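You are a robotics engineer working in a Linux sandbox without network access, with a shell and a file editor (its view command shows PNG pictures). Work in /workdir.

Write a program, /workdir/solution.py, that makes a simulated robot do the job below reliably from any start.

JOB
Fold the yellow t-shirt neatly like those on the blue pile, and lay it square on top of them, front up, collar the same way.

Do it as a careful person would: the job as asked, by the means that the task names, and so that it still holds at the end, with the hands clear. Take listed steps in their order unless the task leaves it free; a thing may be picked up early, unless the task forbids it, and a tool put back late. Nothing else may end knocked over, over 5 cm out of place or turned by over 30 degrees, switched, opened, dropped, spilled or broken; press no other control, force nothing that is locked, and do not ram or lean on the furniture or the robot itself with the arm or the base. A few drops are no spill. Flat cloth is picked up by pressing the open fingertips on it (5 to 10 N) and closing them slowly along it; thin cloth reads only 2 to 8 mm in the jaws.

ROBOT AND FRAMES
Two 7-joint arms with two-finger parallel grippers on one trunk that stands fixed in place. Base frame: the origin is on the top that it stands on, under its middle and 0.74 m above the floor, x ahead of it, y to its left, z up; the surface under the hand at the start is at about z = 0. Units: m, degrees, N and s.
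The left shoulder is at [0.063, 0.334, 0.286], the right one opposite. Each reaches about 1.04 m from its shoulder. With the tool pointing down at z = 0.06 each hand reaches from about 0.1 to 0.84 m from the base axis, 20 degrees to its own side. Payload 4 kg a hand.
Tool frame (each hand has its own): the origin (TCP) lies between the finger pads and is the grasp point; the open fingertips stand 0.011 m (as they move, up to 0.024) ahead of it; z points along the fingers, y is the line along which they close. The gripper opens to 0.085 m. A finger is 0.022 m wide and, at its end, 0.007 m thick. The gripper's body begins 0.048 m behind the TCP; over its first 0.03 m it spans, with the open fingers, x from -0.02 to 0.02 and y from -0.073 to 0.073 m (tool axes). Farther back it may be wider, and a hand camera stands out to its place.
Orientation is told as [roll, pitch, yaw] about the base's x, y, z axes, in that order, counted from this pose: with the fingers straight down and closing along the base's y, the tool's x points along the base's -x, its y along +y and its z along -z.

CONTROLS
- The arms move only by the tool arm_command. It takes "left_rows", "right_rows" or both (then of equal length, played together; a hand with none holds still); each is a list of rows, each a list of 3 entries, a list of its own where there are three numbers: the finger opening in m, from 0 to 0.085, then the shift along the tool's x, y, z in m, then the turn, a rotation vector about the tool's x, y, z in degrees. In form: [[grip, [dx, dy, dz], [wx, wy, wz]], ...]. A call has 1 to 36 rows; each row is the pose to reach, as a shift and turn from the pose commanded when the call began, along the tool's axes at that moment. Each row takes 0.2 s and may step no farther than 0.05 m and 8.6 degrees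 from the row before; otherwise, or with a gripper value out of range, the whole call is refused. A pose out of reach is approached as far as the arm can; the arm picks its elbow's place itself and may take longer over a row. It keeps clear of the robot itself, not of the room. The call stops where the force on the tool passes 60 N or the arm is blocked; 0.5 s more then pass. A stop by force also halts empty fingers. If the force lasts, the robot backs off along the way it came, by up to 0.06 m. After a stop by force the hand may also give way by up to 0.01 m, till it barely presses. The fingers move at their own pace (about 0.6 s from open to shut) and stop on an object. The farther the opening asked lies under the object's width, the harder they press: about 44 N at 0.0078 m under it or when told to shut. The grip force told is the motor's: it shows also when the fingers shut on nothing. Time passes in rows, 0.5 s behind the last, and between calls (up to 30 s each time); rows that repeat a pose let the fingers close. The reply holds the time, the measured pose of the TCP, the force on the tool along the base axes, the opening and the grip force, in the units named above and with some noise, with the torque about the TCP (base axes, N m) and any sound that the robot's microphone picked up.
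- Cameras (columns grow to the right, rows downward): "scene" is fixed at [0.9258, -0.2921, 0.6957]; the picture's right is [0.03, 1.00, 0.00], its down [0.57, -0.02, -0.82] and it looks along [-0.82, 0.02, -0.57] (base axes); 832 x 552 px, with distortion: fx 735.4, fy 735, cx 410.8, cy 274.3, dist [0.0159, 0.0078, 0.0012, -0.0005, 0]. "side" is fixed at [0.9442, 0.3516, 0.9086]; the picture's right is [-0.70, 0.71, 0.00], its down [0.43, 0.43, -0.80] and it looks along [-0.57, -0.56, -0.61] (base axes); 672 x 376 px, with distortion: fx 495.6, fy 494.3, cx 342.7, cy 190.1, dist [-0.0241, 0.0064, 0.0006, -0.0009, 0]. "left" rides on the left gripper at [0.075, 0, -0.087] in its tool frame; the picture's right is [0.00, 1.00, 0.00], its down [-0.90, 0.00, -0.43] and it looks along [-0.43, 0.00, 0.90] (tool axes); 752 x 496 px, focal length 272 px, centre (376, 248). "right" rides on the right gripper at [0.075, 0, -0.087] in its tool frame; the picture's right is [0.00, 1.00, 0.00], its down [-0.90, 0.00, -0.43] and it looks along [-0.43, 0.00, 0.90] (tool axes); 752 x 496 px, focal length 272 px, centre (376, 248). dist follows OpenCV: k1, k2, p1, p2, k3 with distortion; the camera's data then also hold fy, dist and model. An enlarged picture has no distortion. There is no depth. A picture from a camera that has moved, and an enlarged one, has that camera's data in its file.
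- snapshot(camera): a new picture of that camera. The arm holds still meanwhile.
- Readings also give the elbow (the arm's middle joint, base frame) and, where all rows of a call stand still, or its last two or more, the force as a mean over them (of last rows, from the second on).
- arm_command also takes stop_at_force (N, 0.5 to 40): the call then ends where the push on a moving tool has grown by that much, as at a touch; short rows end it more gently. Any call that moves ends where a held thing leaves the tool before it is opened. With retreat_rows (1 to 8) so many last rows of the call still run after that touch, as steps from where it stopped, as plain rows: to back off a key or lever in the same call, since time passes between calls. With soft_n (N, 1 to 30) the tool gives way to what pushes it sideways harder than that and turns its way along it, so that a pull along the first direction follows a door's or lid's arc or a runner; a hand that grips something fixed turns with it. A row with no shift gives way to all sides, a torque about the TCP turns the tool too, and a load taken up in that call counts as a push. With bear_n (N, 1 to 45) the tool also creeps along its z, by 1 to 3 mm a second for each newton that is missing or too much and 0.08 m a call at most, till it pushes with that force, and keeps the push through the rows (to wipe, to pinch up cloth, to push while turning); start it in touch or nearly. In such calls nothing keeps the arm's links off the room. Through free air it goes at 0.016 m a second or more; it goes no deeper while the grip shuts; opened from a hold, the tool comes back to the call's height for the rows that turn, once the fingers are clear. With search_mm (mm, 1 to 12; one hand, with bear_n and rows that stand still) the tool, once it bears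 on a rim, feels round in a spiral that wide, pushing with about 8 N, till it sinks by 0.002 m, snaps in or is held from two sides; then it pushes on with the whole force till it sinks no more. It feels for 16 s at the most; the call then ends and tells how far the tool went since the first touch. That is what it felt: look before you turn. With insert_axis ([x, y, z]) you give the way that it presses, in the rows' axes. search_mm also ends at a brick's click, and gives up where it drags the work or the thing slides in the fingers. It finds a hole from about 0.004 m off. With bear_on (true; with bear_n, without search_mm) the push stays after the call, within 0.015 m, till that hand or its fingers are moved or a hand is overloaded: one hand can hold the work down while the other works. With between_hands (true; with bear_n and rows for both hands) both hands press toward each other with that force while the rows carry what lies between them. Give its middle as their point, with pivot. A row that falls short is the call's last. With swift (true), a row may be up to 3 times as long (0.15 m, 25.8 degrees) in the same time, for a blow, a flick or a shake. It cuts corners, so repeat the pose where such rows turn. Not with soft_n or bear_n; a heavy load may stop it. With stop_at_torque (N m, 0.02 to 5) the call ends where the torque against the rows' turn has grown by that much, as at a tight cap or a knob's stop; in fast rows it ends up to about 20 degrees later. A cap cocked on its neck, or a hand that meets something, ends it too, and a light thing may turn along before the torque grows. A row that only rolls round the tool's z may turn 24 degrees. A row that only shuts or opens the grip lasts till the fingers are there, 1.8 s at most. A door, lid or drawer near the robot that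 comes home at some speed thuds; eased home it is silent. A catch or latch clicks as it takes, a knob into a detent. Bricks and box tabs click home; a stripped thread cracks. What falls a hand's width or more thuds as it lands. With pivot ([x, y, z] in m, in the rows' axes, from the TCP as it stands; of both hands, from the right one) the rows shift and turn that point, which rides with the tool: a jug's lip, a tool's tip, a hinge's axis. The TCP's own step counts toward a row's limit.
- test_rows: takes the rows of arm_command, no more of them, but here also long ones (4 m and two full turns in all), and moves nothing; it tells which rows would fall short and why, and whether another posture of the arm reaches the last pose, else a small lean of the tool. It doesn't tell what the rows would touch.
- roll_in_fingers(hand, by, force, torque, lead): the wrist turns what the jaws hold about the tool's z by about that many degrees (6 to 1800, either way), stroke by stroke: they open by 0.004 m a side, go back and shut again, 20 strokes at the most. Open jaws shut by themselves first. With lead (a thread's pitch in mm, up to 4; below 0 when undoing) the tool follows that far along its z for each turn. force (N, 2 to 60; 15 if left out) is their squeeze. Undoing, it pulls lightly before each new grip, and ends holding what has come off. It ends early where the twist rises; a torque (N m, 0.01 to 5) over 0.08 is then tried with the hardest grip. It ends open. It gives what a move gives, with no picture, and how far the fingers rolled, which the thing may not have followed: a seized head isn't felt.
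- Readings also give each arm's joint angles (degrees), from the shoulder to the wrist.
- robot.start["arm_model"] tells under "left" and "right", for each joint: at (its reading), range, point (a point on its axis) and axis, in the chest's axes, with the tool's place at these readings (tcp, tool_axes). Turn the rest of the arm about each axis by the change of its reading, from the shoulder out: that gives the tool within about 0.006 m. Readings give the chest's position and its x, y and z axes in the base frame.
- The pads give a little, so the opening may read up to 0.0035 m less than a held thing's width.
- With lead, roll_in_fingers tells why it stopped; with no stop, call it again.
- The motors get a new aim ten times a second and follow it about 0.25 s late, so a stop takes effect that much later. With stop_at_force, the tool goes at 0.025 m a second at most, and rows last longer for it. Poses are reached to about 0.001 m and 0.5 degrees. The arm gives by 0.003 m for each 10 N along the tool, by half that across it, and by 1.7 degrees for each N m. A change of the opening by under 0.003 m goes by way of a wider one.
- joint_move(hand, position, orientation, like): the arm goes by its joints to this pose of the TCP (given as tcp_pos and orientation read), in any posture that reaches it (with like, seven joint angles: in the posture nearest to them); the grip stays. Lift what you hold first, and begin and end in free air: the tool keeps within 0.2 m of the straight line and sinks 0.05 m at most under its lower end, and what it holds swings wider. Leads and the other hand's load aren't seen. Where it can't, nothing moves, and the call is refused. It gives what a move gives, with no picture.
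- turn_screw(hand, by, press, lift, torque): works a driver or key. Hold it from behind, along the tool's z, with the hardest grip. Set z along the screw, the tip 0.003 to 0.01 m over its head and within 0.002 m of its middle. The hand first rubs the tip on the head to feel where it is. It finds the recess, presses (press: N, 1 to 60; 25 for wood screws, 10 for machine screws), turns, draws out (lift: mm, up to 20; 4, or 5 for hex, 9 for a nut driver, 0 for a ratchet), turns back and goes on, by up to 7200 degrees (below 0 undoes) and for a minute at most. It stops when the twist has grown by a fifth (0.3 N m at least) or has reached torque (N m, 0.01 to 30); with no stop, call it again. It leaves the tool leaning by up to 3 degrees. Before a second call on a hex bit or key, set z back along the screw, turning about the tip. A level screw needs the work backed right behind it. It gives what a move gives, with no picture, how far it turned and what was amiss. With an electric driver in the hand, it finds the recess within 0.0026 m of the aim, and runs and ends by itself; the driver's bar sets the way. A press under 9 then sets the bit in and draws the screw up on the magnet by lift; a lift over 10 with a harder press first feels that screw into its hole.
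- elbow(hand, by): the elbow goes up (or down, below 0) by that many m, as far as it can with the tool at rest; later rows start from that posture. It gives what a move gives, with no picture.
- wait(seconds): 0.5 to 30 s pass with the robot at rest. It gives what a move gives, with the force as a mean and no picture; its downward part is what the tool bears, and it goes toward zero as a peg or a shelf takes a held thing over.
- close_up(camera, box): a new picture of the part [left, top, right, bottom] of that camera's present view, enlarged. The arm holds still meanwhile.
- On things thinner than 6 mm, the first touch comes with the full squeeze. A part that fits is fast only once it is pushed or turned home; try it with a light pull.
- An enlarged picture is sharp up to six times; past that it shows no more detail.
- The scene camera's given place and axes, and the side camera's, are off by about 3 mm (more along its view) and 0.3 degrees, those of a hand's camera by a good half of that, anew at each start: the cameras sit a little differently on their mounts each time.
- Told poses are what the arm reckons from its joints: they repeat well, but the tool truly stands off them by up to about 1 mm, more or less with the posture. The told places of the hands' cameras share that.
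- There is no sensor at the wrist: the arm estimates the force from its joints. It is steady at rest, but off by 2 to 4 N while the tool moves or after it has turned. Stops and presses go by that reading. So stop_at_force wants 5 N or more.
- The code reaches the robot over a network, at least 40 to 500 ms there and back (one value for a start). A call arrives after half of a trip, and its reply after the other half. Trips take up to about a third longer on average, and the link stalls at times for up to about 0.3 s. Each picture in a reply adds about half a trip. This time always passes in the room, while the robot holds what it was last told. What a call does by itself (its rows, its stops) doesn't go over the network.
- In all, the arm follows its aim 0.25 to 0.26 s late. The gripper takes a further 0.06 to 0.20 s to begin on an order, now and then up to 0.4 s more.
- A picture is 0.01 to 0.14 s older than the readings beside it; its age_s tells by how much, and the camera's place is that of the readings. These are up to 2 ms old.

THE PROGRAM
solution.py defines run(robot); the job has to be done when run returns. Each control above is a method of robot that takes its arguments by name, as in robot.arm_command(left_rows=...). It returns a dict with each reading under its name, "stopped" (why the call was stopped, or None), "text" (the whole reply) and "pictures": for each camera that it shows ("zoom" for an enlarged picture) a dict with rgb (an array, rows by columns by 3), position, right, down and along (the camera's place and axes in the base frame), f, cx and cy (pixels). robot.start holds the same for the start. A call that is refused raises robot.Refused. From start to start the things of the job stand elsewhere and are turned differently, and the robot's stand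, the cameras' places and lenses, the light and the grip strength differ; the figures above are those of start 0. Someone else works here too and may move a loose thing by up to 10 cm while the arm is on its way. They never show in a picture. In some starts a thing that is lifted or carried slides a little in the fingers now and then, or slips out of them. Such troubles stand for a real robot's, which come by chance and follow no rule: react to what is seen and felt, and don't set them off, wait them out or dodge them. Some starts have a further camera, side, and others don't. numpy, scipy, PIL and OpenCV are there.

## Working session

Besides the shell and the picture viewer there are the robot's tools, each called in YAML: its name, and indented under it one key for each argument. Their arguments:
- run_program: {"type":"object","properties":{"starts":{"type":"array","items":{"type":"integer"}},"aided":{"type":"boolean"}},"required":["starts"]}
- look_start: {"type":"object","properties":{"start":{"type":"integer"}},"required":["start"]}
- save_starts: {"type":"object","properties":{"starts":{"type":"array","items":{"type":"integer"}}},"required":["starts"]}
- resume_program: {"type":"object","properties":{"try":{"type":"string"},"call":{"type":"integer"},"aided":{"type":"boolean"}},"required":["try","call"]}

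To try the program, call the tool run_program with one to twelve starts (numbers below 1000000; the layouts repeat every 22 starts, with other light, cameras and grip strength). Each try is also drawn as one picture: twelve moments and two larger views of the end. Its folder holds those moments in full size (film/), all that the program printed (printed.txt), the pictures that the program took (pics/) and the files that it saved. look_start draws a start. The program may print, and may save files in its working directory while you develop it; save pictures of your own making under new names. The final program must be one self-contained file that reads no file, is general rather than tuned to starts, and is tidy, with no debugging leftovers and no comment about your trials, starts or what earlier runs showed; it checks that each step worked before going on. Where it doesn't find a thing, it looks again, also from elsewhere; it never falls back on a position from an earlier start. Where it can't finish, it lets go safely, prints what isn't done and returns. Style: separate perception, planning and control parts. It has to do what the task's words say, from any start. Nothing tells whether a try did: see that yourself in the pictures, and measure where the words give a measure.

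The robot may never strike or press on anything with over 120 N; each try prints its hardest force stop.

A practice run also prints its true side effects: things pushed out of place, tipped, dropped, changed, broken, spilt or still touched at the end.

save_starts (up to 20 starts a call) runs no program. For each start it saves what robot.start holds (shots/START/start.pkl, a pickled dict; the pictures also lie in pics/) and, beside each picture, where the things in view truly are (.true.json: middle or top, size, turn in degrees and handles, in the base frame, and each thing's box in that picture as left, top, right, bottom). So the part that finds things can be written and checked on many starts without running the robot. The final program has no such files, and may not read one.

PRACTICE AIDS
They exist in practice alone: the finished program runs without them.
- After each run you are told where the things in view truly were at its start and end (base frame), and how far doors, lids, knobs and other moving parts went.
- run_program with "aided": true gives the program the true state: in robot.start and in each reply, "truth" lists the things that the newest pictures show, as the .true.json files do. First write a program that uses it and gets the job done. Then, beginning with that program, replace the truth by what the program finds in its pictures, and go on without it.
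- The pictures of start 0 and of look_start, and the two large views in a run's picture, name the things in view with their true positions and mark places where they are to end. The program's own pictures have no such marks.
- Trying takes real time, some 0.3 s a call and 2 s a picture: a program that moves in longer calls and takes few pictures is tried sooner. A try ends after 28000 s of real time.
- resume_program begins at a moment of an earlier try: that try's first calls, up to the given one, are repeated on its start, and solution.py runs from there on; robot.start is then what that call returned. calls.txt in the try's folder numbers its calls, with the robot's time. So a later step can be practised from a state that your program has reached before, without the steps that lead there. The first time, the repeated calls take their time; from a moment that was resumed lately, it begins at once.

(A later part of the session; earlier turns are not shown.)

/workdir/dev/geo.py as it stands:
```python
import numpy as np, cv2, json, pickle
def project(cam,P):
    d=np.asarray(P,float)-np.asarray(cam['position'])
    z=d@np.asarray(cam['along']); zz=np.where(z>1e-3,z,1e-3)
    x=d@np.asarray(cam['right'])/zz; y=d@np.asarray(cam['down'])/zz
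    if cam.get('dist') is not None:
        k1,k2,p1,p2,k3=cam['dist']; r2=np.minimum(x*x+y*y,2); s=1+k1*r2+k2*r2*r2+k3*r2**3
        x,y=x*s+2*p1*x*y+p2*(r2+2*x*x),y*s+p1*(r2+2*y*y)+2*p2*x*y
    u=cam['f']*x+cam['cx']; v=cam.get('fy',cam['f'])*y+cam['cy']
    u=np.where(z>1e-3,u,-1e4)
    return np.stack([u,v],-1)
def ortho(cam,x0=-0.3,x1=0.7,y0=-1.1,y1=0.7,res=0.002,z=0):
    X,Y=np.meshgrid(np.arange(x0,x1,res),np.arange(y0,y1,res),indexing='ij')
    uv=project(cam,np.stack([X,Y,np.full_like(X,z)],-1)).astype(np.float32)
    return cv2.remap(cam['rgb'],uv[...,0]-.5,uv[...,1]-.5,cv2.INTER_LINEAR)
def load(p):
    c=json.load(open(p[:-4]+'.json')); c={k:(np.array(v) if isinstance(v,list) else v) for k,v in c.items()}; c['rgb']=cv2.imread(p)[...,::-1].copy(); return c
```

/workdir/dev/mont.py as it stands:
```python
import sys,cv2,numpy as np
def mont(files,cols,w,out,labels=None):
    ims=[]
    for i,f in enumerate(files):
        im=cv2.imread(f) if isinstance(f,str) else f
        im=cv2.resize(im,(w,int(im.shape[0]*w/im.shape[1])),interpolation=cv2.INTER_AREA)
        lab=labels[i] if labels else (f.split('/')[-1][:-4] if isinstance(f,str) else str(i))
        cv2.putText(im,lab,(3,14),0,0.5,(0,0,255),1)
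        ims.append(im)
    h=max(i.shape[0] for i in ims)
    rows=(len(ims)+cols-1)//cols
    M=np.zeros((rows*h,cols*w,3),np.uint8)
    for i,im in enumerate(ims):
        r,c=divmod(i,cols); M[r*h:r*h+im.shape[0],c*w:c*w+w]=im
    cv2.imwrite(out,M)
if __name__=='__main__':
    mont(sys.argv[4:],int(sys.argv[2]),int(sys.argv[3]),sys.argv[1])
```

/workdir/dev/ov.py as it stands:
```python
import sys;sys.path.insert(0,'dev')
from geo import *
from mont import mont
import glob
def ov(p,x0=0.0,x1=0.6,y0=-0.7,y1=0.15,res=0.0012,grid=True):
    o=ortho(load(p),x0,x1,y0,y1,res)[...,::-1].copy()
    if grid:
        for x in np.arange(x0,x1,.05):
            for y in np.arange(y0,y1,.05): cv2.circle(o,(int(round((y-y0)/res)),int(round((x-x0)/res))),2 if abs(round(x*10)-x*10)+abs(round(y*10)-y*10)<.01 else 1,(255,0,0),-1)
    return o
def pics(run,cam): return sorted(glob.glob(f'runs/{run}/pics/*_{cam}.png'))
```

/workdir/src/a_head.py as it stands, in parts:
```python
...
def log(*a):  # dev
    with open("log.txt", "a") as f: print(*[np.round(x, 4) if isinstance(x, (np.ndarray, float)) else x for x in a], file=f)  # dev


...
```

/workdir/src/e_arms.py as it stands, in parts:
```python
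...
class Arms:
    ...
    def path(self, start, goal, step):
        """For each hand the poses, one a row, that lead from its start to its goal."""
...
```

run_program:
  starts: [22,23,24,25,26,27,28,29,38,39,42,43]
  aided: true

```text
start 22: the program ran to its end; ended at 75 s after 34 calls; force stops 0; side effects: none; picture: runs/008_start22/film.png
truly, at the start (base frame, m): yellow t-shirt middle [0.286, -0.252, 0.035], its own corners (two of the hem, then the upper outer ends) [[0.33, -0.236, 0.003], [0.288, -0.239, 0.001], [0.225, -0.192, 0.001], [0.328, -0.347, 0.001]], the middle of its top edge [0.237, -0.278, 0.007], 21% lying open; folded blue t-shirt middle [0.339, 0.125, 0.031], turned 91.0 degrees; folded blue t-shirt middle [0.34, 0.133, 0.01], turned 89.0 degrees
truly, at the end (base frame, m): yellow t-shirt middle [0.264, -0.24, 0.009], its own corners (two of the hem, then the upper outer ends) [[0.41, -0.438, 0.012], [0.221, -0.448, 0.013], [0.27, -0.105, 0.014], [0.458, -0.103, 0.012]], the middle of its top edge [0.238, -0.218, 0.006], 60% lying open; folded blue t-shirt middle [0.339, 0.125, 0.031], turned 91.0 degrees; folded blue t-shirt middle [0.34, 0.133, 0.01], turned 89.0 degrees
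Setback in fold_far_side: the first fold is not straight.

start 23: the program ran to its end; ended at 54 s after 25 calls; force stops 0; side effects: te shirt is still touched; picture: runs/008_start23/film.png
truly, at the start (base frame, m): yellow t-shirt middle [0.3, -0.295, 0.035], its own corners (two of the hem, then the upper outer ends) [[0.346, -0.298, 0.003], [0.307, -0.284, 0.001], [0.269, -0.215, 0.001], [0.3, -0.4, 0.001]], the middle of its top edge [0.245, -0.299, 0.007], 21% lying open; folded blue t-shirt middle [0.289, 0.125, 0.031], turned 91.0 degrees; folded blue t-shirt middle [0.29, 0.133, 0.01], turned 89.0 degrees
truly, at the end (base frame, m): yellow t-shirt middle [0.231, -0.239, 0.03], its own corners (two of the hem, then the upper outer ends) [[0.272, -0.17, 0.006], [0.181, -0.068, 0.185], [0.416, -0.154, 0.003], [0.157, -0.464, 0.029]], the middle of its top edge [0.285, -0.37, 0.002], 48% lying open; folded blue t-shirt middle [0.289, 0.125, 0.031], turned 91.0 degrees; folded blue t-shirt middle [0.29, 0.133, 0.01], turned 89.0 degrees
Setback in turn_over: the hem does not lie straight.

start 24: the program ran to its end; ended at 158 s after 65 calls; force stops 0; side effects: none; picture: runs/008_start24/film.png
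truly, at the start (base frame, m): yellow t-shirt middle [0.388, -0.289, 0.035], its own corners (two of the hem, then the upper outer ends) [[0.435, -0.288, 0.003], [0.394, -0.277, 0.001], [0.349, -0.213, 0.001], [0.398, -0.393, 0.001]], the middle of its top edge [0.334, -0.298, 0.007], 20% lying open; folded blue t-shirt middle [0.339, 0.125, 0.031], turned 91.0 degrees; folded blue t-shirt middle [0.34, 0.133, 0.01], turned 89.0 degrees
truly, at the end (base frame, m): yellow t-shirt middle [0.358, 0.088, 0.049], its own corners (two of the hem, then the upper outer ends) [[0.379, 0.082, 0.063], [0.284, 0.203, 0.065], [0.419, 0.021, 0.039], [0.351, 0.034, 0.011]], the middle of its top edge [0.322, 0.028, 0.006], 26% lying open; folded blue t-shirt middle [0.337, 0.125, 0.031], turned 92.0 degrees; folded blue t-shirt middle [0.337, 0.133, 0.01], turned 89.0 degrees

start 25: the program ran to its end; ended at 72 s after 32 calls; force stops 0; side effects: te shirt is still touched; picture: runs/008_start25/film.png
truly, at the start (base frame, m): yellow t-shirt middle [0.292, -0.099, 0.035], its own corners (two of the hem, then the upper outer ends) [[0.334, -0.079, 0.003], [0.293, -0.086, 0.001], [0.225, -0.046, 0.001], [0.344, -0.19, 0.001]], the middle of its top edge [0.246, -0.13, 0.007], 21% lying open; folded blue t-shirt middle [0.289, 0.275, 0.031], turned 91.0 degrees
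truly, at the end (base frame, m): yellow t-shirt middle [0.228, -0.259, 0.051], its own corners (two of the hem, then the upper outer ends) [[0.202, -0.158, 0.002], [0.139, -0.163, 0.218], [0.176, -0.458, 0.119], [0.465, -0.2, 0.012]], the middle of its top edge [0.299, -0.402, 0.002], 49% lying open; teal basin middle [-0.05, -0.62, 0.05], turned 94.0 degrees
Setback in fold_near_side: the shirt does not lie flat on its face.

start 26: the program ran to its end; ended at 80 s after 38 calls; force stops 0; side effects: none; picture: runs/008_start26/film.png
truly, at the start (base frame, m): yellow t-shirt middle [0.26, -0.254, 0.035], its own corners (two of the hem, then the upper outer ends) [[0.305, -0.243, 0.003], [0.263, -0.241, 0.001], [0.205, -0.188, 0.001], [0.292, -0.353, 0.001]], the middle of its top edge [0.209, -0.275, 0.007], 21% lying open; folded blue t-shirt middle [0.239, 0.075, 0.031], turned 91.0 degrees; folded blue t-shirt middle [0.24, 0.083, 0.01], turned 89.0 degrees
truly, at the end (base frame, m): yellow t-shirt middle [0.187, -0.266, 0.009], its own corners (two of the hem, then the upper outer ends) [[0.351, -0.447, 0.011], [0.172, -0.484, 0.015], [0.19, -0.144, 0.018], [0.359, -0.104, 0.008]], the middle of its top edge [0.163, -0.23, 0.006], 59% lying open; folded blue t-shirt middle [0.239, 0.075, 0.031], turned 91.0 degrees; folded blue t-shirt middle [0.24, 0.083, 0.01], turned 89.0 degrees
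Setback in fold_far_side: the first fold is not straight.

start 27: the program ran to its end; ended at 138 s after 65 calls; force stops 0; side effects: none; picture: runs/008_start27/film.png
truly, at the start (base frame, m): yellow t-shirt middle [0.334, -0.189, 0.035], its own corners (two of the hem, then the upper outer ends) [[0.378, -0.202, 0.003], [0.343, -0.18, 0.001], [0.32, -0.105, 0.001], [0.312, -0.291, 0.001]], the middle of its top edge [0.279, -0.181, 0.007], 20% lying open; folded blue t-shirt middle [0.339, 0.225, 0.031], turned 91.0 degrees
truly, at the end (base frame, m): yellow t-shirt middle [0.366, 0.19, 0.047], its own corners (two of the hem, then the upper outer ends) [[0.23, 0.17, 0.07], [0.277, 0.307, 0.059], [0.465, 0.152, 0.043], [0.414, 0.129, 0.005]], the middle of its top edge [0.386, 0.125, 0.002], 34% lying open; folded blue t-shirt middle [0.339, 0.225, 0.031], turned 91.0 degrees; folded blue t-shirt middle [0.34, 0.233, 0.01], turned 89.0 degrees

start 28: the program ran to its end; ended at 71 s after 31 calls; force stops 0; side effects: te shirt is still touched; picture: runs/008_start28/film.png
truly, at the start (base frame, m): yellow t-shirt middle [0.261, -0.32, 0.035], its own corners (two of the hem, then the upper outer ends) [[0.305, -0.334, 0.003], [0.27, -0.311, 0.001], [0.248, -0.236, 0.001], [0.238, -0.422, 0.001]], the middle of its top edge [0.206, -0.312, 0.007], 21% lying open; folded blue t-shirt middle [0.339, 0.025, 0.031], turned 91.0 degrees; folded blue t-shirt middle [0.34, 0.033, 0.01], turned 89.0 degrees
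truly, at the end (base frame, m): yellow t-shirt middle [0.244, -0.333, 0.024], its own corners (two of the hem, then the upper outer ends) [[0.442, -0.512, 0.002], [0.195, -0.561, 0.059], [0.145, -0.243, 0.085], [0.413, -0.151, 0.003]], the middle of its top edge [0.155, -0.184, 0.026], 70% lying open; folded blue t-shirt middle [0.339, 0.025, 0.031], turned 91.0 degrees; folded blue t-shirt middle [0.34, 0.033, 0.01], turned 89.0 degrees; teal basin middle [0.0, -0.87, 0.05], turned 94.0 degrees
Setback in fold_near_side: a move ended early (out of reach).

start 29: the program ran to its end; ended at 80 s after 36 calls; force stops 0; side effects: none; picture: runs/008_start29/film.png
truly, at the start (base frame, m): yellow t-shirt middle [0.324, -0.065, 0.035], its own corners (two of the hem, then the upper outer ends) [[0.368, -0.052, 0.003], [0.327, -0.052, 0.001], [0.267, 0.0, 0.001], [0.358, -0.163, 0.001]], the middle of its top edge [0.273, -0.087, 0.007], 21% lying open; folded blue t-shirt middle [0.339, 0.325, 0.031], turned 91.0 degrees; folded blue t-shirt middle [0.34, 0.334, 0.01], turned 89.0 degrees
truly, at the end (base frame, m): yellow t-shirt middle [0.285, -0.256, 0.008], its own corners (two of the hem, then the upper outer ends) [[0.394, -0.469, 0.013], [0.209, -0.442, 0.007], [0.293, -0.139, 0.009], [0.5, -0.184, 0.007]], the middle of its top edge [0.256, -0.096, 0.002], 63% lying open; folded blue t-shirt middle [0.339, 0.325, 0.031], turned 91.0 degrees; folded blue t-shirt middle [0.34, 0.334, 0.01], turned 89.0 degrees
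Setback in fold_far_side: the first fold is not straight.

start 38: the program ran to its end; ended at 58 s after 27 calls; force stops 0; side effects: te shirt is still touched; picture: runs/008_start38/film.png
truly, at the start (base frame, m): yellow t-shirt middle [0.286, -0.278, 0.035], its own corners (two of the hem, then the upper outer ends) [[0.331, -0.268, 0.003], [0.29, -0.265, 0.001], [0.233, -0.211, 0.001], [0.316, -0.378, 0.001]], the middle of its top edge [0.234, -0.298, 0.007], 21% lying open; folded blue t-shirt middle [0.239, 0.125, 0.031], turned 91.0 degrees
truly, at the end (base frame, m): yellow t-shirt middle [0.176, -0.244, 0.028], its own corners (two of the hem, then the upper outer ends) [[0.24, -0.194, 0.006], [0.129, -0.067, 0.184], [0.385, -0.161, 0.004], [0.069, -0.47, 0.01]], the middle of its top edge [0.254, -0.383, 0.002], 57% lying open; folded blue t-shirt middle [0.239, 0.125, 0.031], turned 91.0 degrees; folded blue t-shirt middle [0.24, 0.133, 0.01], turned 89.0 degrees
Setback in turn_over: the hem does not lie straight.

start 39: the program ran to its end; ended at 84 s after 36 calls; force stops 0; side effects: none; picture: runs/008_start39/film.png
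truly, at the start (base frame, m): yellow t-shirt middle [0.248, -0.251, 0.035], its own corners (two of the hem, then the upper outer ends) [[0.293, -0.239, 0.003], [0.251, -0.238, 0.001], [0.192, -0.186, 0.001], [0.281, -0.35, 0.001]], the middle of its top edge [0.197, -0.272, 0.007], 21% lying open
truly, at the end (base frame, m): yellow t-shirt middle [0.204, -0.233, 0.007], its own corners (two of the hem, then the upper outer ends) [[0.334, -0.442, 0.015], [0.154, -0.447, 0.012], [0.227, -0.095, 0.009], [0.389, -0.087, 0.006]], the middle of its top edge [0.124, -0.091, 0.002], 65% lying open; folded blue t-shirt middle [0.239, 0.175, 0.031], turned 91.0 degrees; folded blue t-shirt middle [0.24, 0.183, 0.01], turned 89.0 degrees
Setback in fold_far_side: the first fold is not straight.

start 42: the program ran to its end; ended at 141 s after 71 calls; force stops 0; side effects: none; picture: runs/008_start42/film.png
truly, at the start (base frame, m): yellow t-shirt middle [0.308, -0.371, 0.035], its own corners (two of the hem, then the upper outer ends) [[0.354, -0.373, 0.003], [0.315, -0.36, 0.001], [0.275, -0.292, 0.001], [0.31, -0.475, 0.001]], the middle of its top edge [0.253, -0.376, 0.007], 21% lying open; folded blue t-shirt middle [0.289, 0.025, 0.031], turned 91.0 degrees; folded blue t-shirt middle [0.29, 0.033, 0.01], turned 89.0 degrees
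truly, at the end (base frame, m): yellow t-shirt middle [0.335, -0.02, 0.044], its own corners (two of the hem, then the upper outer ends) [[0.308, 0.011, 0.068], [0.215, 0.092, 0.056], [0.418, -0.07, 0.023], [0.349, -0.068, 0.009]], the middle of its top edge [0.35, -0.086, 0.002], 31% lying open; folded blue t-shirt middle [0.289, 0.025, 0.031], turned 91.0 degrees; folded blue t-shirt middle [0.29, 0.033, 0.01], turned 89.0 degrees

start 43: the program ran to its end; ended at 80 s after 36 calls; force stops 0; side effects: none; picture: runs/008_start43/film.png
truly, at the start (base frame, m): yellow t-shirt middle [0.312, -0.197, 0.035], its own corners (two of the hem, then the upper outer ends) [[0.358, -0.194, 0.003], [0.317, -0.186, 0.001], [0.269, -0.124, 0.001], [0.327, -0.301, 0.001]], the middle of its top edge [0.258, -0.21, 0.007], 21% lying open
truly, at the end (base frame, m): yellow t-shirt middle [0.248, -0.244, 0.008], its own corners (two of the hem, then the upper outer ends) [[0.343, -0.475, 0.013], [0.163, -0.43, 0.007], [0.276, -0.139, 0.031], [0.451, -0.137, 0.007]], the middle of its top edge [0.194, -0.082, 0.002], 63% lying open; folded blue t-shirt middle [0.289, 0.225, 0.031], turned 91.0 degrees; folded blue t-shirt middle [0.29, 0.233, 0.01], turned 89.0 degrees
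Setback in fold_far_side: the first fold is not straight.
```

```bash
cd /workdir; ls runs/008_start27/pics | grep png | tr '\n' ' '; grep -vE "^    (truth)" runs/008_start27/log.txt | grep -vE "^    [lr] " | cut -c1-170 | tail -42; grep -h NOTE runs/008*/log.txt | cut -c1-400
```

```text
000_left.png 000_right.png 000_scene.png 000_side.png 005_right.png 006_left.png 008_left.png 011_left.png 013_right.png 015_right.png 018_right.png 021_left.png 025_left.png 028_left.png 034_right.png 037_right.png 041_left.png 046_right.png 049_right.png 055_right.png 058_right.png 066_left.png 068_right.png 069_scene.png 071_right.png 075_scene.png 076_left.png 077_right.png 082_left.png 083_scene.png     changed 0.0235 seen 0.9552
[turn_over/pinch rows 6] t=63.5 wall=795
[turn_over/carry rows 27] t=70.0 wall=940
===== fold_near_side
side Side(corner=array([ 0.422, -0.466]), up=array([0.064, 0.998]), out=array([ 0.998, -0.064])) want Side(corner=array([ 0.436, -0.46 ]), up=array([0., 1.]), out=array([
drag -0.0147 0.0046
[fold_near_side/carry rows 10] t=73.0 wall=1008
[fold_near_side/release rows 4] t=75.7 wall=1038
===== fold_far_side
[fold_far_side/look/view rows 15] t=79.3 wall=1044
side Side(corner=array([ 0.422, -0.465]), up=array([0.034, 0.999]), out=array([ 0.999, -0.034])) want Side(corner=array([ 0.436, -0.46 ]), up=array([0., 1.]), out=array([
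cuff Cuff(tip=array([ 0.503, -0.13 ]), along=array([-0.471, -0.882]), out=array([ 0.882, -0.471]), score=0.2644739280385424) (0.23032550506613156, 0.3372987787877388) hal
pinch {'left': Pinch(point=array([ 0.482, -0.142]), out=-28.076815166591967, yaw=61.923184833408015, lean=array([0., 0.]), level=0.0, opening=0.04), 'right': Pinch(point=
[fold_far_side/pinch rows 15] t=84.1 wall=1053
    changed 0.0528 seen 1.0
[fold_far_side/pinch rows 6] t=86.2 wall=1078
[fold_far_side/carry rows 13] t=89.5 wall=1133
[fold_far_side/release rows 4] t=91.4 wall=1157
===== fold_in_half
[fold_in_half/look/view rows 11] t=94.4 wall=1163
strip Box(centre=array([ 0.325, -0.261]), up=array([-0.025,  1.   ]), length=0.40803294824291314, width=0.17304698416662906, height=0.0) [0.014 0.007 0.002 0.002]
pinch {'left': Pinch(point=array([ 0.264, -0.453]), out=-178.59217418319653, yaw=91.40782581680347, lean=array([  0.737, -29.991]), level=0.001, opening=0.04), 'right': P
[fold_in_half/pinch rows 13] t=98.7 wall=1171
    changed 0.0256 seen 1.0
[fold_in_half/pinch rows 6] t=100.8 wall=1183
[fold_in_half/carry rows 24] t=106.3 wall=1250
[fold_in_half/release rows 4] t=109.1 wall=1273
===== lay_on_pile
[lay_on_pile/locate_pile/view rows 13] t=112.4 wall=1278
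pile Box(centre=array([0.343, 0.229]), up=array([-0.999, -0.039]), length=0.2258141268522347, width=0.1877692668138236, height=0.04553884517213139)
[lay_on_pile/look/view rows 4] t=114.8 wall=1283
bundle Box(centre=array([ 0.306, -0.145]), up=array([0.028, 1.   ]), length=0.18956326880768828, width=0.2070536901915323, height=0.0) [0.033 0.001 0.004 0.004]
pinch {'left': Pinch(point=array([ 0.229, -0.071]), out=88.39680421138718, yaw=178.39680421138718, lean=array([  7.717, -10.22 ]), level=0.001, opening=0.06), 'right': Pi
[lay_on_pile/pinch rows 8] t=117.6 wall=1290
    changed 0.0304 seen 1.0
[lay_on_pile/pinch rows 6] t=121.2 wall=1327
[lay_on_pile/carry rows 13] t=124.4 wall=1376
[lay_on_pile/carry rows 28] t=131.6 wall=1477
[lay_on_pile/release rows 4] t=133.8 wall=1502
===== check
[check/look/view rows 11] t=137.1 wall=1510
result [0.014 0.019 0.066 0.022] Box(centre=array([0.349, 0.209]), up=array([-0.912,  0.41 ]), length=0.27985093049807697, width=0.1763828527120733, height=0.0) False
    NOTE ['left hand out of reach, approached as far as the arm can: row 4 (row 4: the arm would meet the other arm; short by 0.012 m and 3.0 degrees)']
```

```bash
cd /workdir; cat > dev/st.py <<'E'
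"""stage pictures: st(run) -> list of (stage, cam, file)"""
import sys,re,glob,json; sys.path.insert(0,'/workdir/dev'); sys.path.insert(0,'/workdir')
from ov import *
def st(run):
    calls=[l.split() for l in open(f'runs/{run}/calls.txt')]
    times=[float(c[1]) for c in calls if c[3]=='snapshot']
    files=[f for f in sorted(glob.glob(f'runs/{run}/pics/*.png')) if '/000_' not in f]
    L=open(f'runs/{run}/log.txt').read()
    m=re.findall(r'PIC (\w+)',L)
    if not m:
        marks=[(float(t),s) for s,t in re.findall(r'\[(\w+)[^\]]*\] t=([\d.]+)',L)]
        m=[[s for t0,s in marks if t0<=t][-1] for t in times]
    return [(s,f.split('_')[-1][:-4],f) for s,f in zip(m,files)]
def get(run,stage,cam,i=0):
    f=[f for s,c,f in st(run) if s==stage and c==cam]
    return f[i] if -len(f)<=i<len(f) else None
def runs(n): return sorted([d.split('/')[-1] for d in glob.glob(f'runs/{n:03d}_*')],key=lambda d:int(re.findall(r'\d+',d)[1]))
def show(n,items,box,cols,w,out='dev/m.png',only=None):
    ims=[];lab=[]
    for r in runs(n):
        if only and int(re.findall(r'\d+',r)[1]) not in only: continue
        for it in items:
            f=get(r,*it)
            if f: ims.append(ov(f,*box,res=(box[3]-box[2])/w) if box and it[1] in('left','right') else cv2.imread(f)); lab.append(r[9:]+' '+f.split('/')[-1][:5])
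    mont(ims,cols,w,out,lab)
E
python3 - <<'E'
import sys; sys.path.insert(0,'dev')
from st import *
show(8,[('spread','left',0)],(0.1,0.5,-0.45,0.15),4,420)
show(8,[('fold_far_side','right',0)],(0.0,0.55,-0.62,0.08),4,470,'dev/m2.png')
E
```

```text
(no output)
```

View /workdir/dev/m.png

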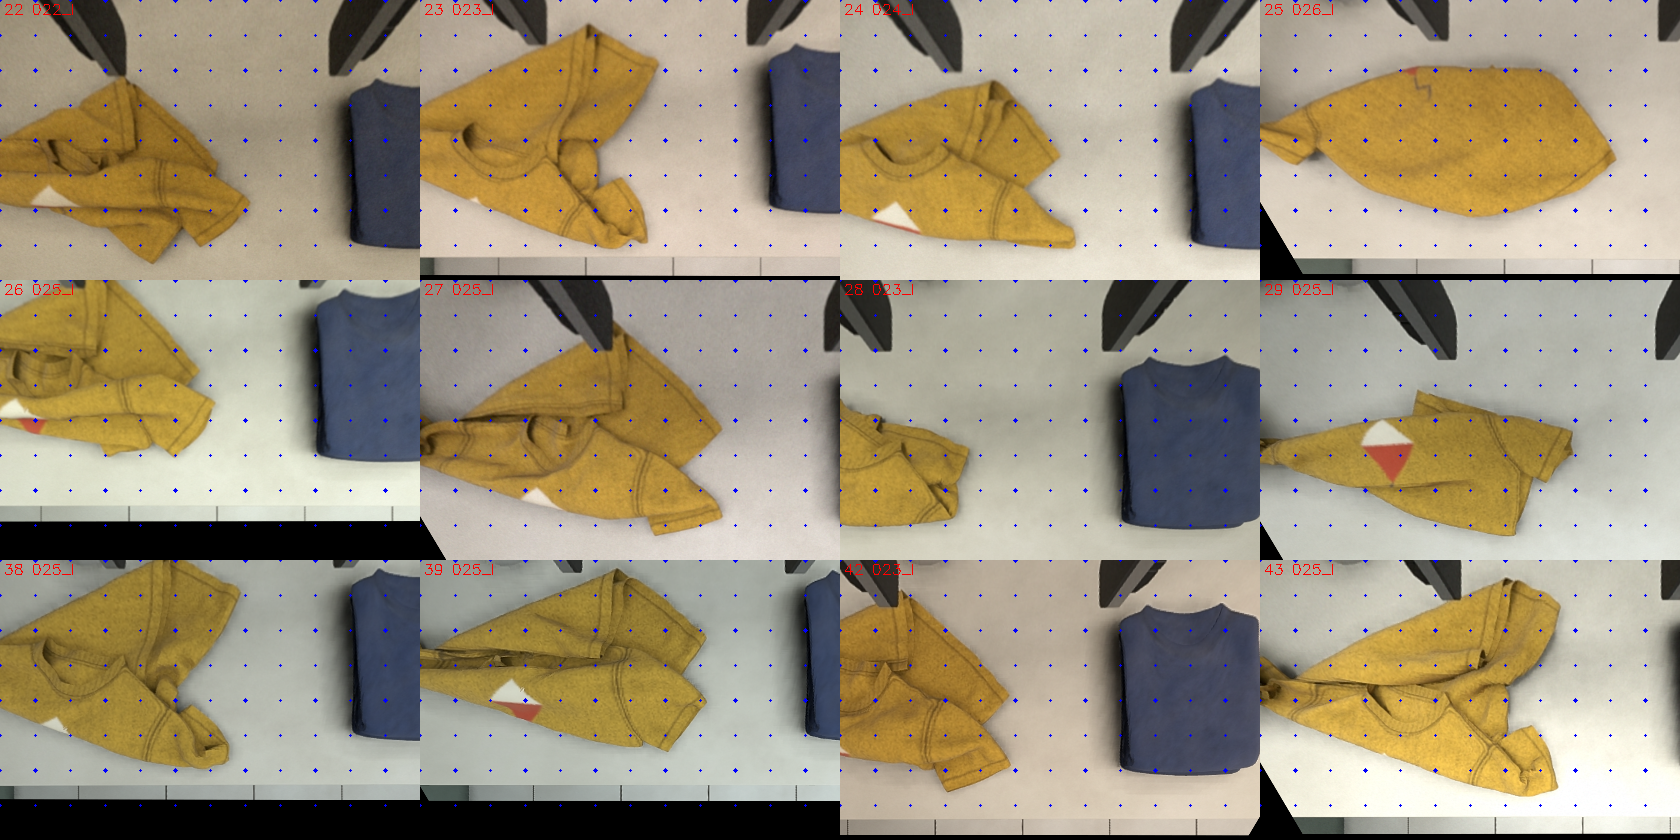

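View /workdir/dev/m2.png

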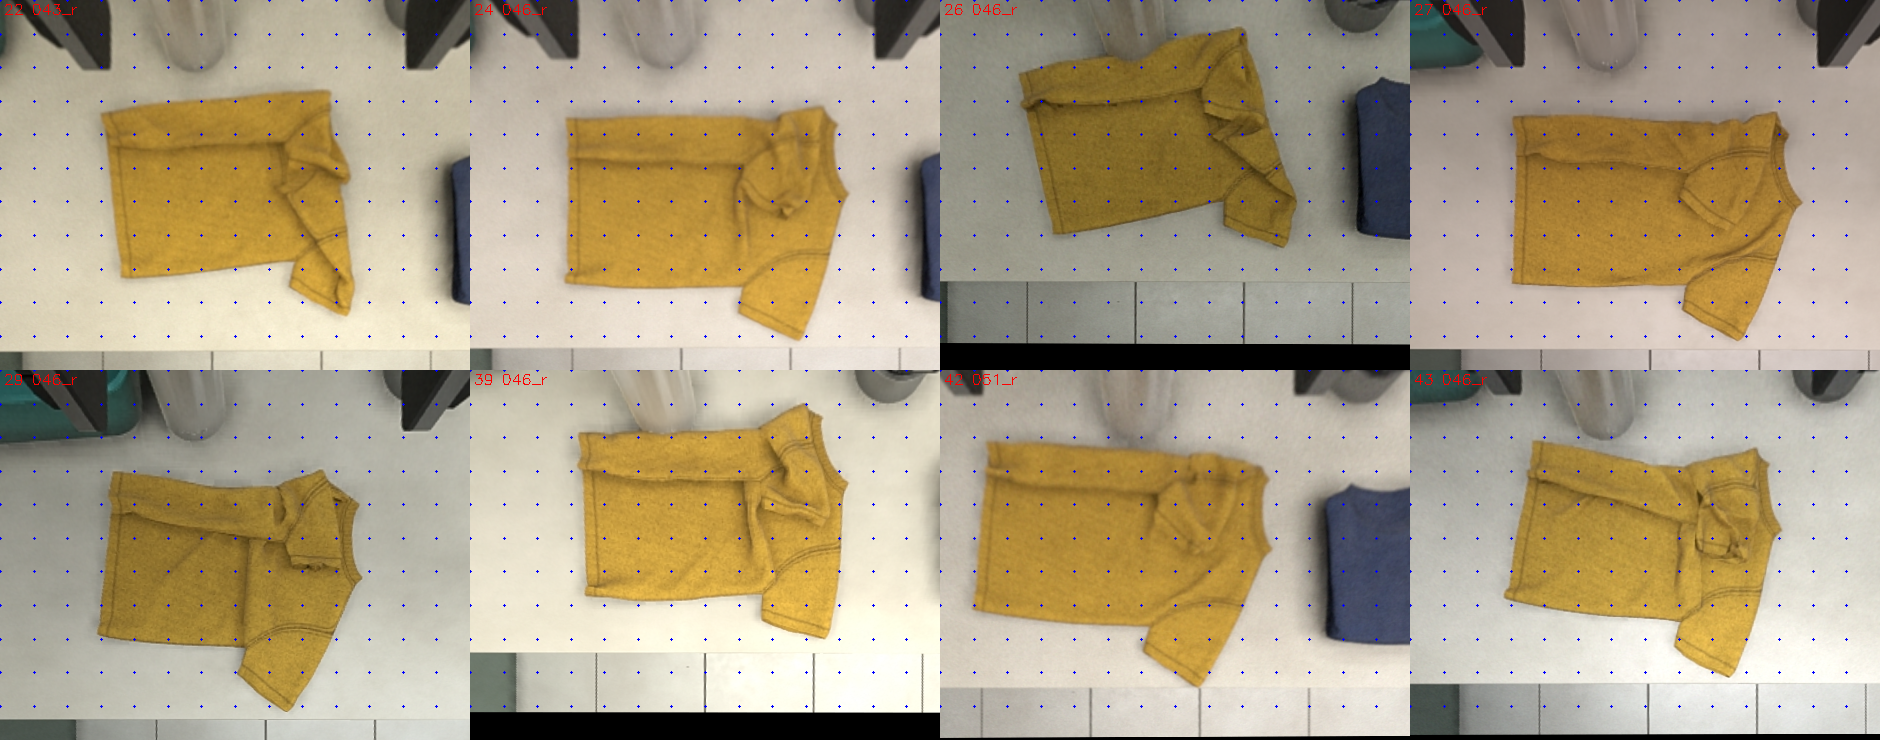

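```bash
cd /workdir; python3 - <<'E'
import sys; sys.path.insert(0,'dev')
from st import *
show(8,[('fold_in_half','right',0),('lay_on_pile','right',0),('lay_on_pile','scene',0),('lay_on_pile','scene',1)],(0.1,0.5,-0.6,0.0),4,470,only=(24,27,42))
show(8,[('fold_near_side','left',0)],None,4,470,'dev/m2.png',only=(22,24,26,27,29,39,42,43))
E
for s in 24 27 42; do grep -A2 -E "variant|(fold_in_half|lay_on_pile)/(pinch rows 6|carry)|Setback" runs/008_start$s/log.txt | grep -E "variant|^    [lr]|^\[(fold|lay)|Setb" | cut -c1-150; done
```

```text
variant (0.05, 0.017, 12, 0.002)
[fold_in_half/pinch rows 6] t=111.9 wall=1277
    l [ 0.267 -0.45   0.029] yaw 93 [  2. -30.] F [1.8, 0.3, 5.5] gap 0.0032 40.7 q [ 66  68 -17  54  13  31   9] err 0.0027
    r [ 0.385 -0.457  0.028] yaw 183 [-8. -0.] F [2.5, -2.7, 4.2] gap 0.0048 41.2 q [ -7  38  17 118 -13  34  36] err 0.0021
[fold_in_half/carry rows 24] t=117.7 wall=1361
    l [ 0.251 -0.097  0.051] yaw 273 [  1. -20.] F [5.2, -1.0, 3.4] gap 0.0032 40.9 q [ 60  35   0 121 -56  10 -98] err 0.0046
    r [ 0.363 -0.091  0.049] yaw 183 [-8. -0.] F [-2.2, -4.6, -1.1] gap 0.0048 41.0 q [ 41  37   9 110 -15  41 -18] err 0.0035
[lay_on_pile/pinch rows 6] t=138.1 wall=1473
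    l [ 0.203 -0.082  0.029] yaw 184 [  9. -11.] F [0.9, 0.0, 6.0] gap 0.0068 21.1 q [ 81  37  10 123  -4   7 -74] err 0.0014
    r [ 0.373 -0.089  0.028] yaw 184 [ -7. -12.] F [2.9, -2.5, -0.9] gap 0.0024 18.6 q [ 45  44   6 102   0  48 -37] err 0.0004
[lay_on_pile/carry rows 11] t=142.1 wall=1526
    l [ 0.253 -0.056  0.276] yaw 161 [ 9. -3.] F [0.8, -0.6, 2.3] gap 0.0065 20.0 q [ 80  14  15  97   4  62 -48] err 0.0010
    r [ 0.417 -0.114  0.258] yaw 161 [-9.  3.] F [2.5, -3.1, -2.2] gap 0.0024 16.9 q [ 29  22   5  89  -9  77 -41] err 0.0003
[lay_on_pile/carry rows 24] t=150.2 wall=1631
    l [0.267 0.211 0.078] yaw 91 [-4. -8.] F [2.6, -1.6, 5.1] gap 0.0065 20.1 q [ 10  20 -10 142 -15  19  83] err 0.0005
    r [0.288 0.036 0.077] yaw 91 [-0. 10.] F [2.7, -3.6, -1.1] gap 0.002 15.9 q [  62   31   12  117  -28   28 -117] err 0.0009
variant (0.06, 0.021, 10, 0.001)
[fold_in_half/pinch rows 6] t=100.8 wall=1183
    l [ 0.265 -0.446  0.03 ] yaw 91 [  1. -30.] F [-0.6, 2.8, 2.8] gap 0.0036 20.6 q [ 66  67 -14  55   7  30  15] err 0.0027
    r [ 0.394 -0.45   0.027] yaw 181 [-8. -0.] F [-3.7, 3.5, -0.3] gap 0.0041 20.5 q [ -3  39  20 117 -17  35  36] err 0.0017
[fold_in_half/carry rows 24] t=106.3 wall=1250
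    l [ 0.256 -0.07   0.049] yaw 271 [  0. -20.] F [-0.5, 2.1, 0.8] gap 0.0036 20.8 q [ 57  34   0 124 -67  11 -83] err 0.0015
    r [ 0.386 -0.074  0.049] yaw 181 [-8. -0.] F [-5.9, 0.8, -3.7] gap 0.0041 21.3 q [ 45  40  15 105 -19  45 -17] err 0.0005
[lay_on_pile/pinch rows 6] t=121.2 wall=1327
    l [ 0.228 -0.07   0.028] yaw 178 [  8. -10.] F [-3.6, 2.0, 4.8] gap 0.0071 9.0 q [ 77  37  10 122 -15   9 -54] err 0.0020
    r [ 0.39  -0.041  0.027] yaw 178 [ -8. -10.] F [-2.6, 2.1, -2.7] gap 0.0036 21.0 q [ 50  47  13  94  -9  53 -35] err 0.0006
[lay_on_pile/carry rows 13] t=124.4 wall=1376
    l [ 0.269 -0.017  0.274] yaw 157 [ 9. -4.] F [-4.0, 1.2, 0.3] gap 0.0068 8.5 q [ 86  10  26 104   1  59 -37] err 0.0010
    r [ 0.423 -0.083  0.307] yaw 157 [-9.  4.] F [-4.2, 0.1, -4.6] gap 0.0036 20.7 q [ 40  23  17  79 -14  86 -45] err 0.0008
[lay_on_pile/carry rows 28] t=131.6 wall=1477
    l [0.272 0.31  0.081] yaw 92 [ -5. -10.] F [-0.9, 3.1, 1.2] gap 0.0068 8.2 q [ 21  21  36 143 -40  33 139] err 0.0005
    r [0.245 0.141 0.081] yaw 92 [-0. 10.] F [-0.7, 2.0, -3.7] gap 0.0036 20.7 q [  81   38   23  103  -32   36 -126] err 0.0003
variant (0.05, 0.017, 12, 0.002)
[fold_in_half/pinch rows 6] t=104.1 wall=1207
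    l [ 0.276 -0.537  0.03 ] yaw 93 [  2. -36.] F [2.5, -0.1, 1.8] gap 0.0044 25.5 q [ 69  80 -20  28  13  37  13] err 0.0033
    r [ 0.394 -0.545  0.029] yaw 183 [-8. -0.] F [-0.9, 1.8, 4.3] gap 0.0053 24.7 q [-35  41  -8 109  15  38  20] err 0.0030
[fold_in_half/carry rows 24] t=109.6 wall=1277
    l [ 0.257 -0.164  0.049] yaw 273 [  1. -20.] F [3.0, 1.0, 2.0] gap 0.0044 25.0 q [  68   40    7  109  -44   17 -116] err 0.0015
    r [ 0.376 -0.162  0.049] yaw 183 [-8. -0.] F [-3.4, 0.9, -2.9] gap 0.0053 25.2 q [ 13  37 -17 115  11  38 -34] err 0.0017
[lay_on_pile/pinch rows 6] t=125.1 wall=1352
    l [ 0.224 -0.135  0.029] yaw 177 [  7. -12.] F [0.1, 0.9, 0.5] gap 0.0068 16.7 q [ 77  40   6 112  -4  14 -66] err 0.0010
    r [ 0.395 -0.172  0.028] yaw 177 [ -9. -12.] F [1.1, 0.5, -2.7] gap 0.0073 0.1 q [ 17  44 -19 107  25  47 -55] err 0.0004
[lay_on_pile/carry rows 12] t=128.9 wall=1408
    l [ 0.256 -0.124  0.298] yaw 156 [ 9. -4.] F [0.3, -1.0, -1.4] gap 0.0068 7.4 q [ 78  21  11  83   3  69 -46] err 0.0006
    r [ 0.418 -0.198  0.269] yaw 156 [-9.  4.] F [1.2, -0.8, -2.5] gap 0.002 4.6 q [ -6  20 -29  92   3  76 -47] err 0.0004
[lay_on_pile/carry rows 25] t=135.5 wall=1499
    l [0.214 0.113 0.08 ] yaw 91 [-2. -8.] F [1.4, 0.2, 1.7] gap 0.0068 7.9 q [ 49  19   3 142 -26  16  66] err 0.0006
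    r [ 0.245 -0.065  0.08 ] yaw 91 [-0. 10.] F [0.3, 1.1, -2.3] gap 0.002 4.6 q [  36   24  -16  135   -1   15 -138] err 0.0010
```

View /workdir/dev/m.png

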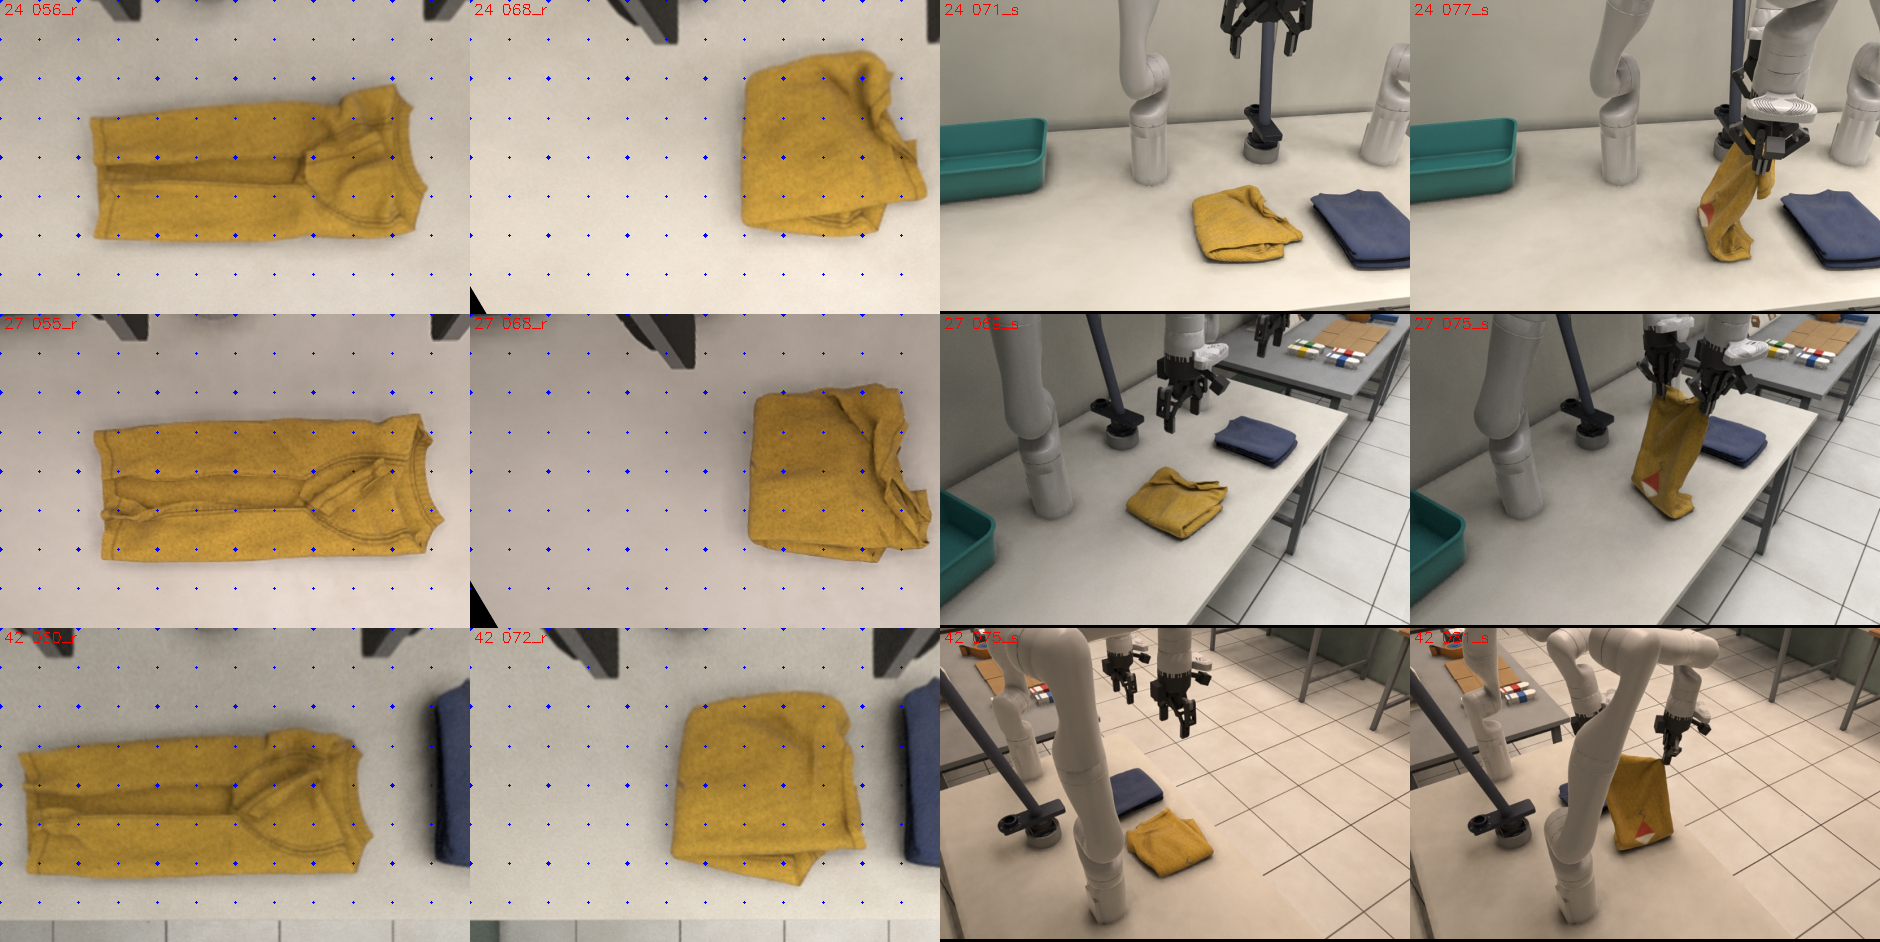

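View /workdir/dev/m2.png

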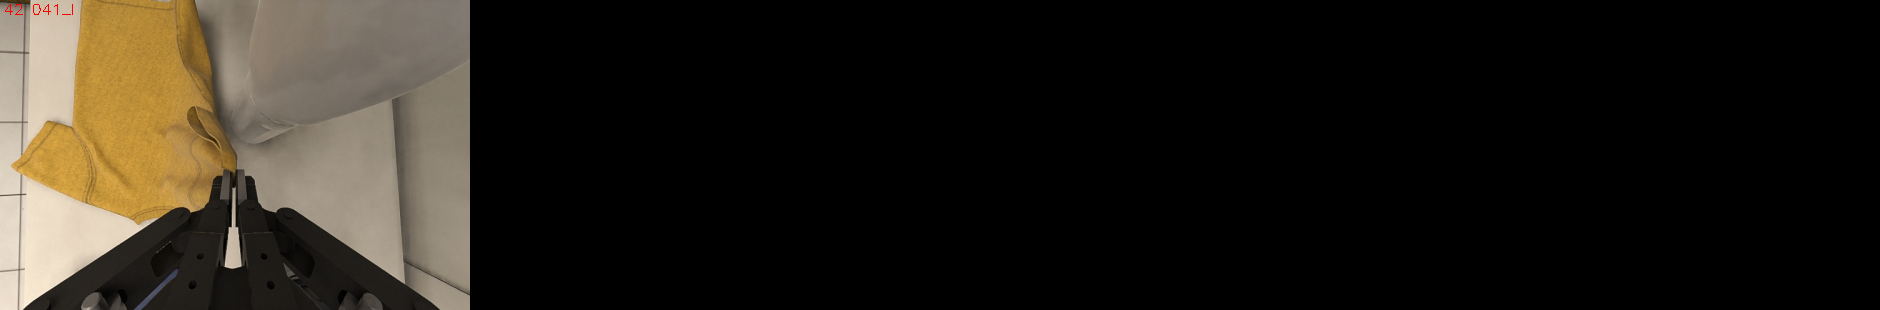

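```bash
cd /workdir; ls runs/008_start27/film runs/008_start24/film runs/008_start42/film | tr '\n' ' '; python3 - <<'E'
import sys; sys.path.insert(0,'dev')
from st import *
ims=[]
for s in (24,27,42):
    r=f'008_start{s}'
    ims.append(cv2.resize(cv2.imread(get(r,'lay_on_pile','right',0))[60:290,230:530],None,fx=2,fy=2,interpolation=cv2.INTER_CUBIC))
    ims.append(cv2.imread(get(r,'lay_on_pile','right',1))[0:400,230:752])
    ims.append(cv2.imread(get(r,'check','left',0))[20:320,180:570])
mont(ims,3,600,'dev/m.png')
E
grep -h -E "^cuff.*half" runs/008*/log.txt | sed 's/.*score//'
```

```text
runs/008_start24/film: 00_0s.png 01_17s.png 02_27s.png 03_48s.png 04_63s.png 05_76s.png 06_92s.png 07_104s.png 08_118s.png 09_138s.png 10_150s.png 11_158s.png  runs/008_start27/film: 00_0s.png 01_16s.png 02_28s.png 03_47s.png 04_60s.png 05_76s.png 06_90s.png 07_101s.png 08_112s.png 09_124s.png 10_132s.png 11_138s.png  runs/008_start42/film: 00_0s.png 01_16s.png 02_28s.png 03_42s.png 04_56s.png 05_73s.png 06_86s.png 07_102s.png 08_115s.png 09_129s.png 10_137s.png 11_141s.png =0.03554716273543601) (0.24510040522758486, 0.3232883671005082) half widths [0.089 0.093 0.092 0.089 0.09  0.087 0.014 0.   ]
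=0.22071912405427951) (0.22245264803072465, 0.34505516425410543) half widths [0.085 0.092 0.095 0.098 0.1   0.095 0.116 0.059]
=0.44069857255005546) (0.23939277584366717, 0.33145407490472045) half widths [0.089 0.089 0.088 0.074 0.09  0.089 0.089 0.   ]
=0.2644739280385424) (0.23032550506613156, 0.3372987787877388) half widths [0.089 0.092 0.092 0.088 0.087 0.089 0.091 0.103]
=0.24859418490645757) (0.24546690399475476, 0.28653686004893153) half widths [0.085 0.081 0.075 0.077 0.082 0.1   0.088 0.   ]
=0.23341446163375712) (0.20643160944484146, 0.35103167794777657) half widths [0.085 0.086 0.091 0.092 0.096 0.124 0.119 0.   ]
=0.22660843694149663) (0.22822313429645472, 0.3415291300837636) half widths [0.095 0.099 0.101 0.105 0.106 0.104 0.11  0.103]
=0.050253615561594245) (0.21873695157446563, 0.34400311322504273) half widths [0.079 0.078 0.074 0.069 0.077 0.098 0.114 0.013]
```

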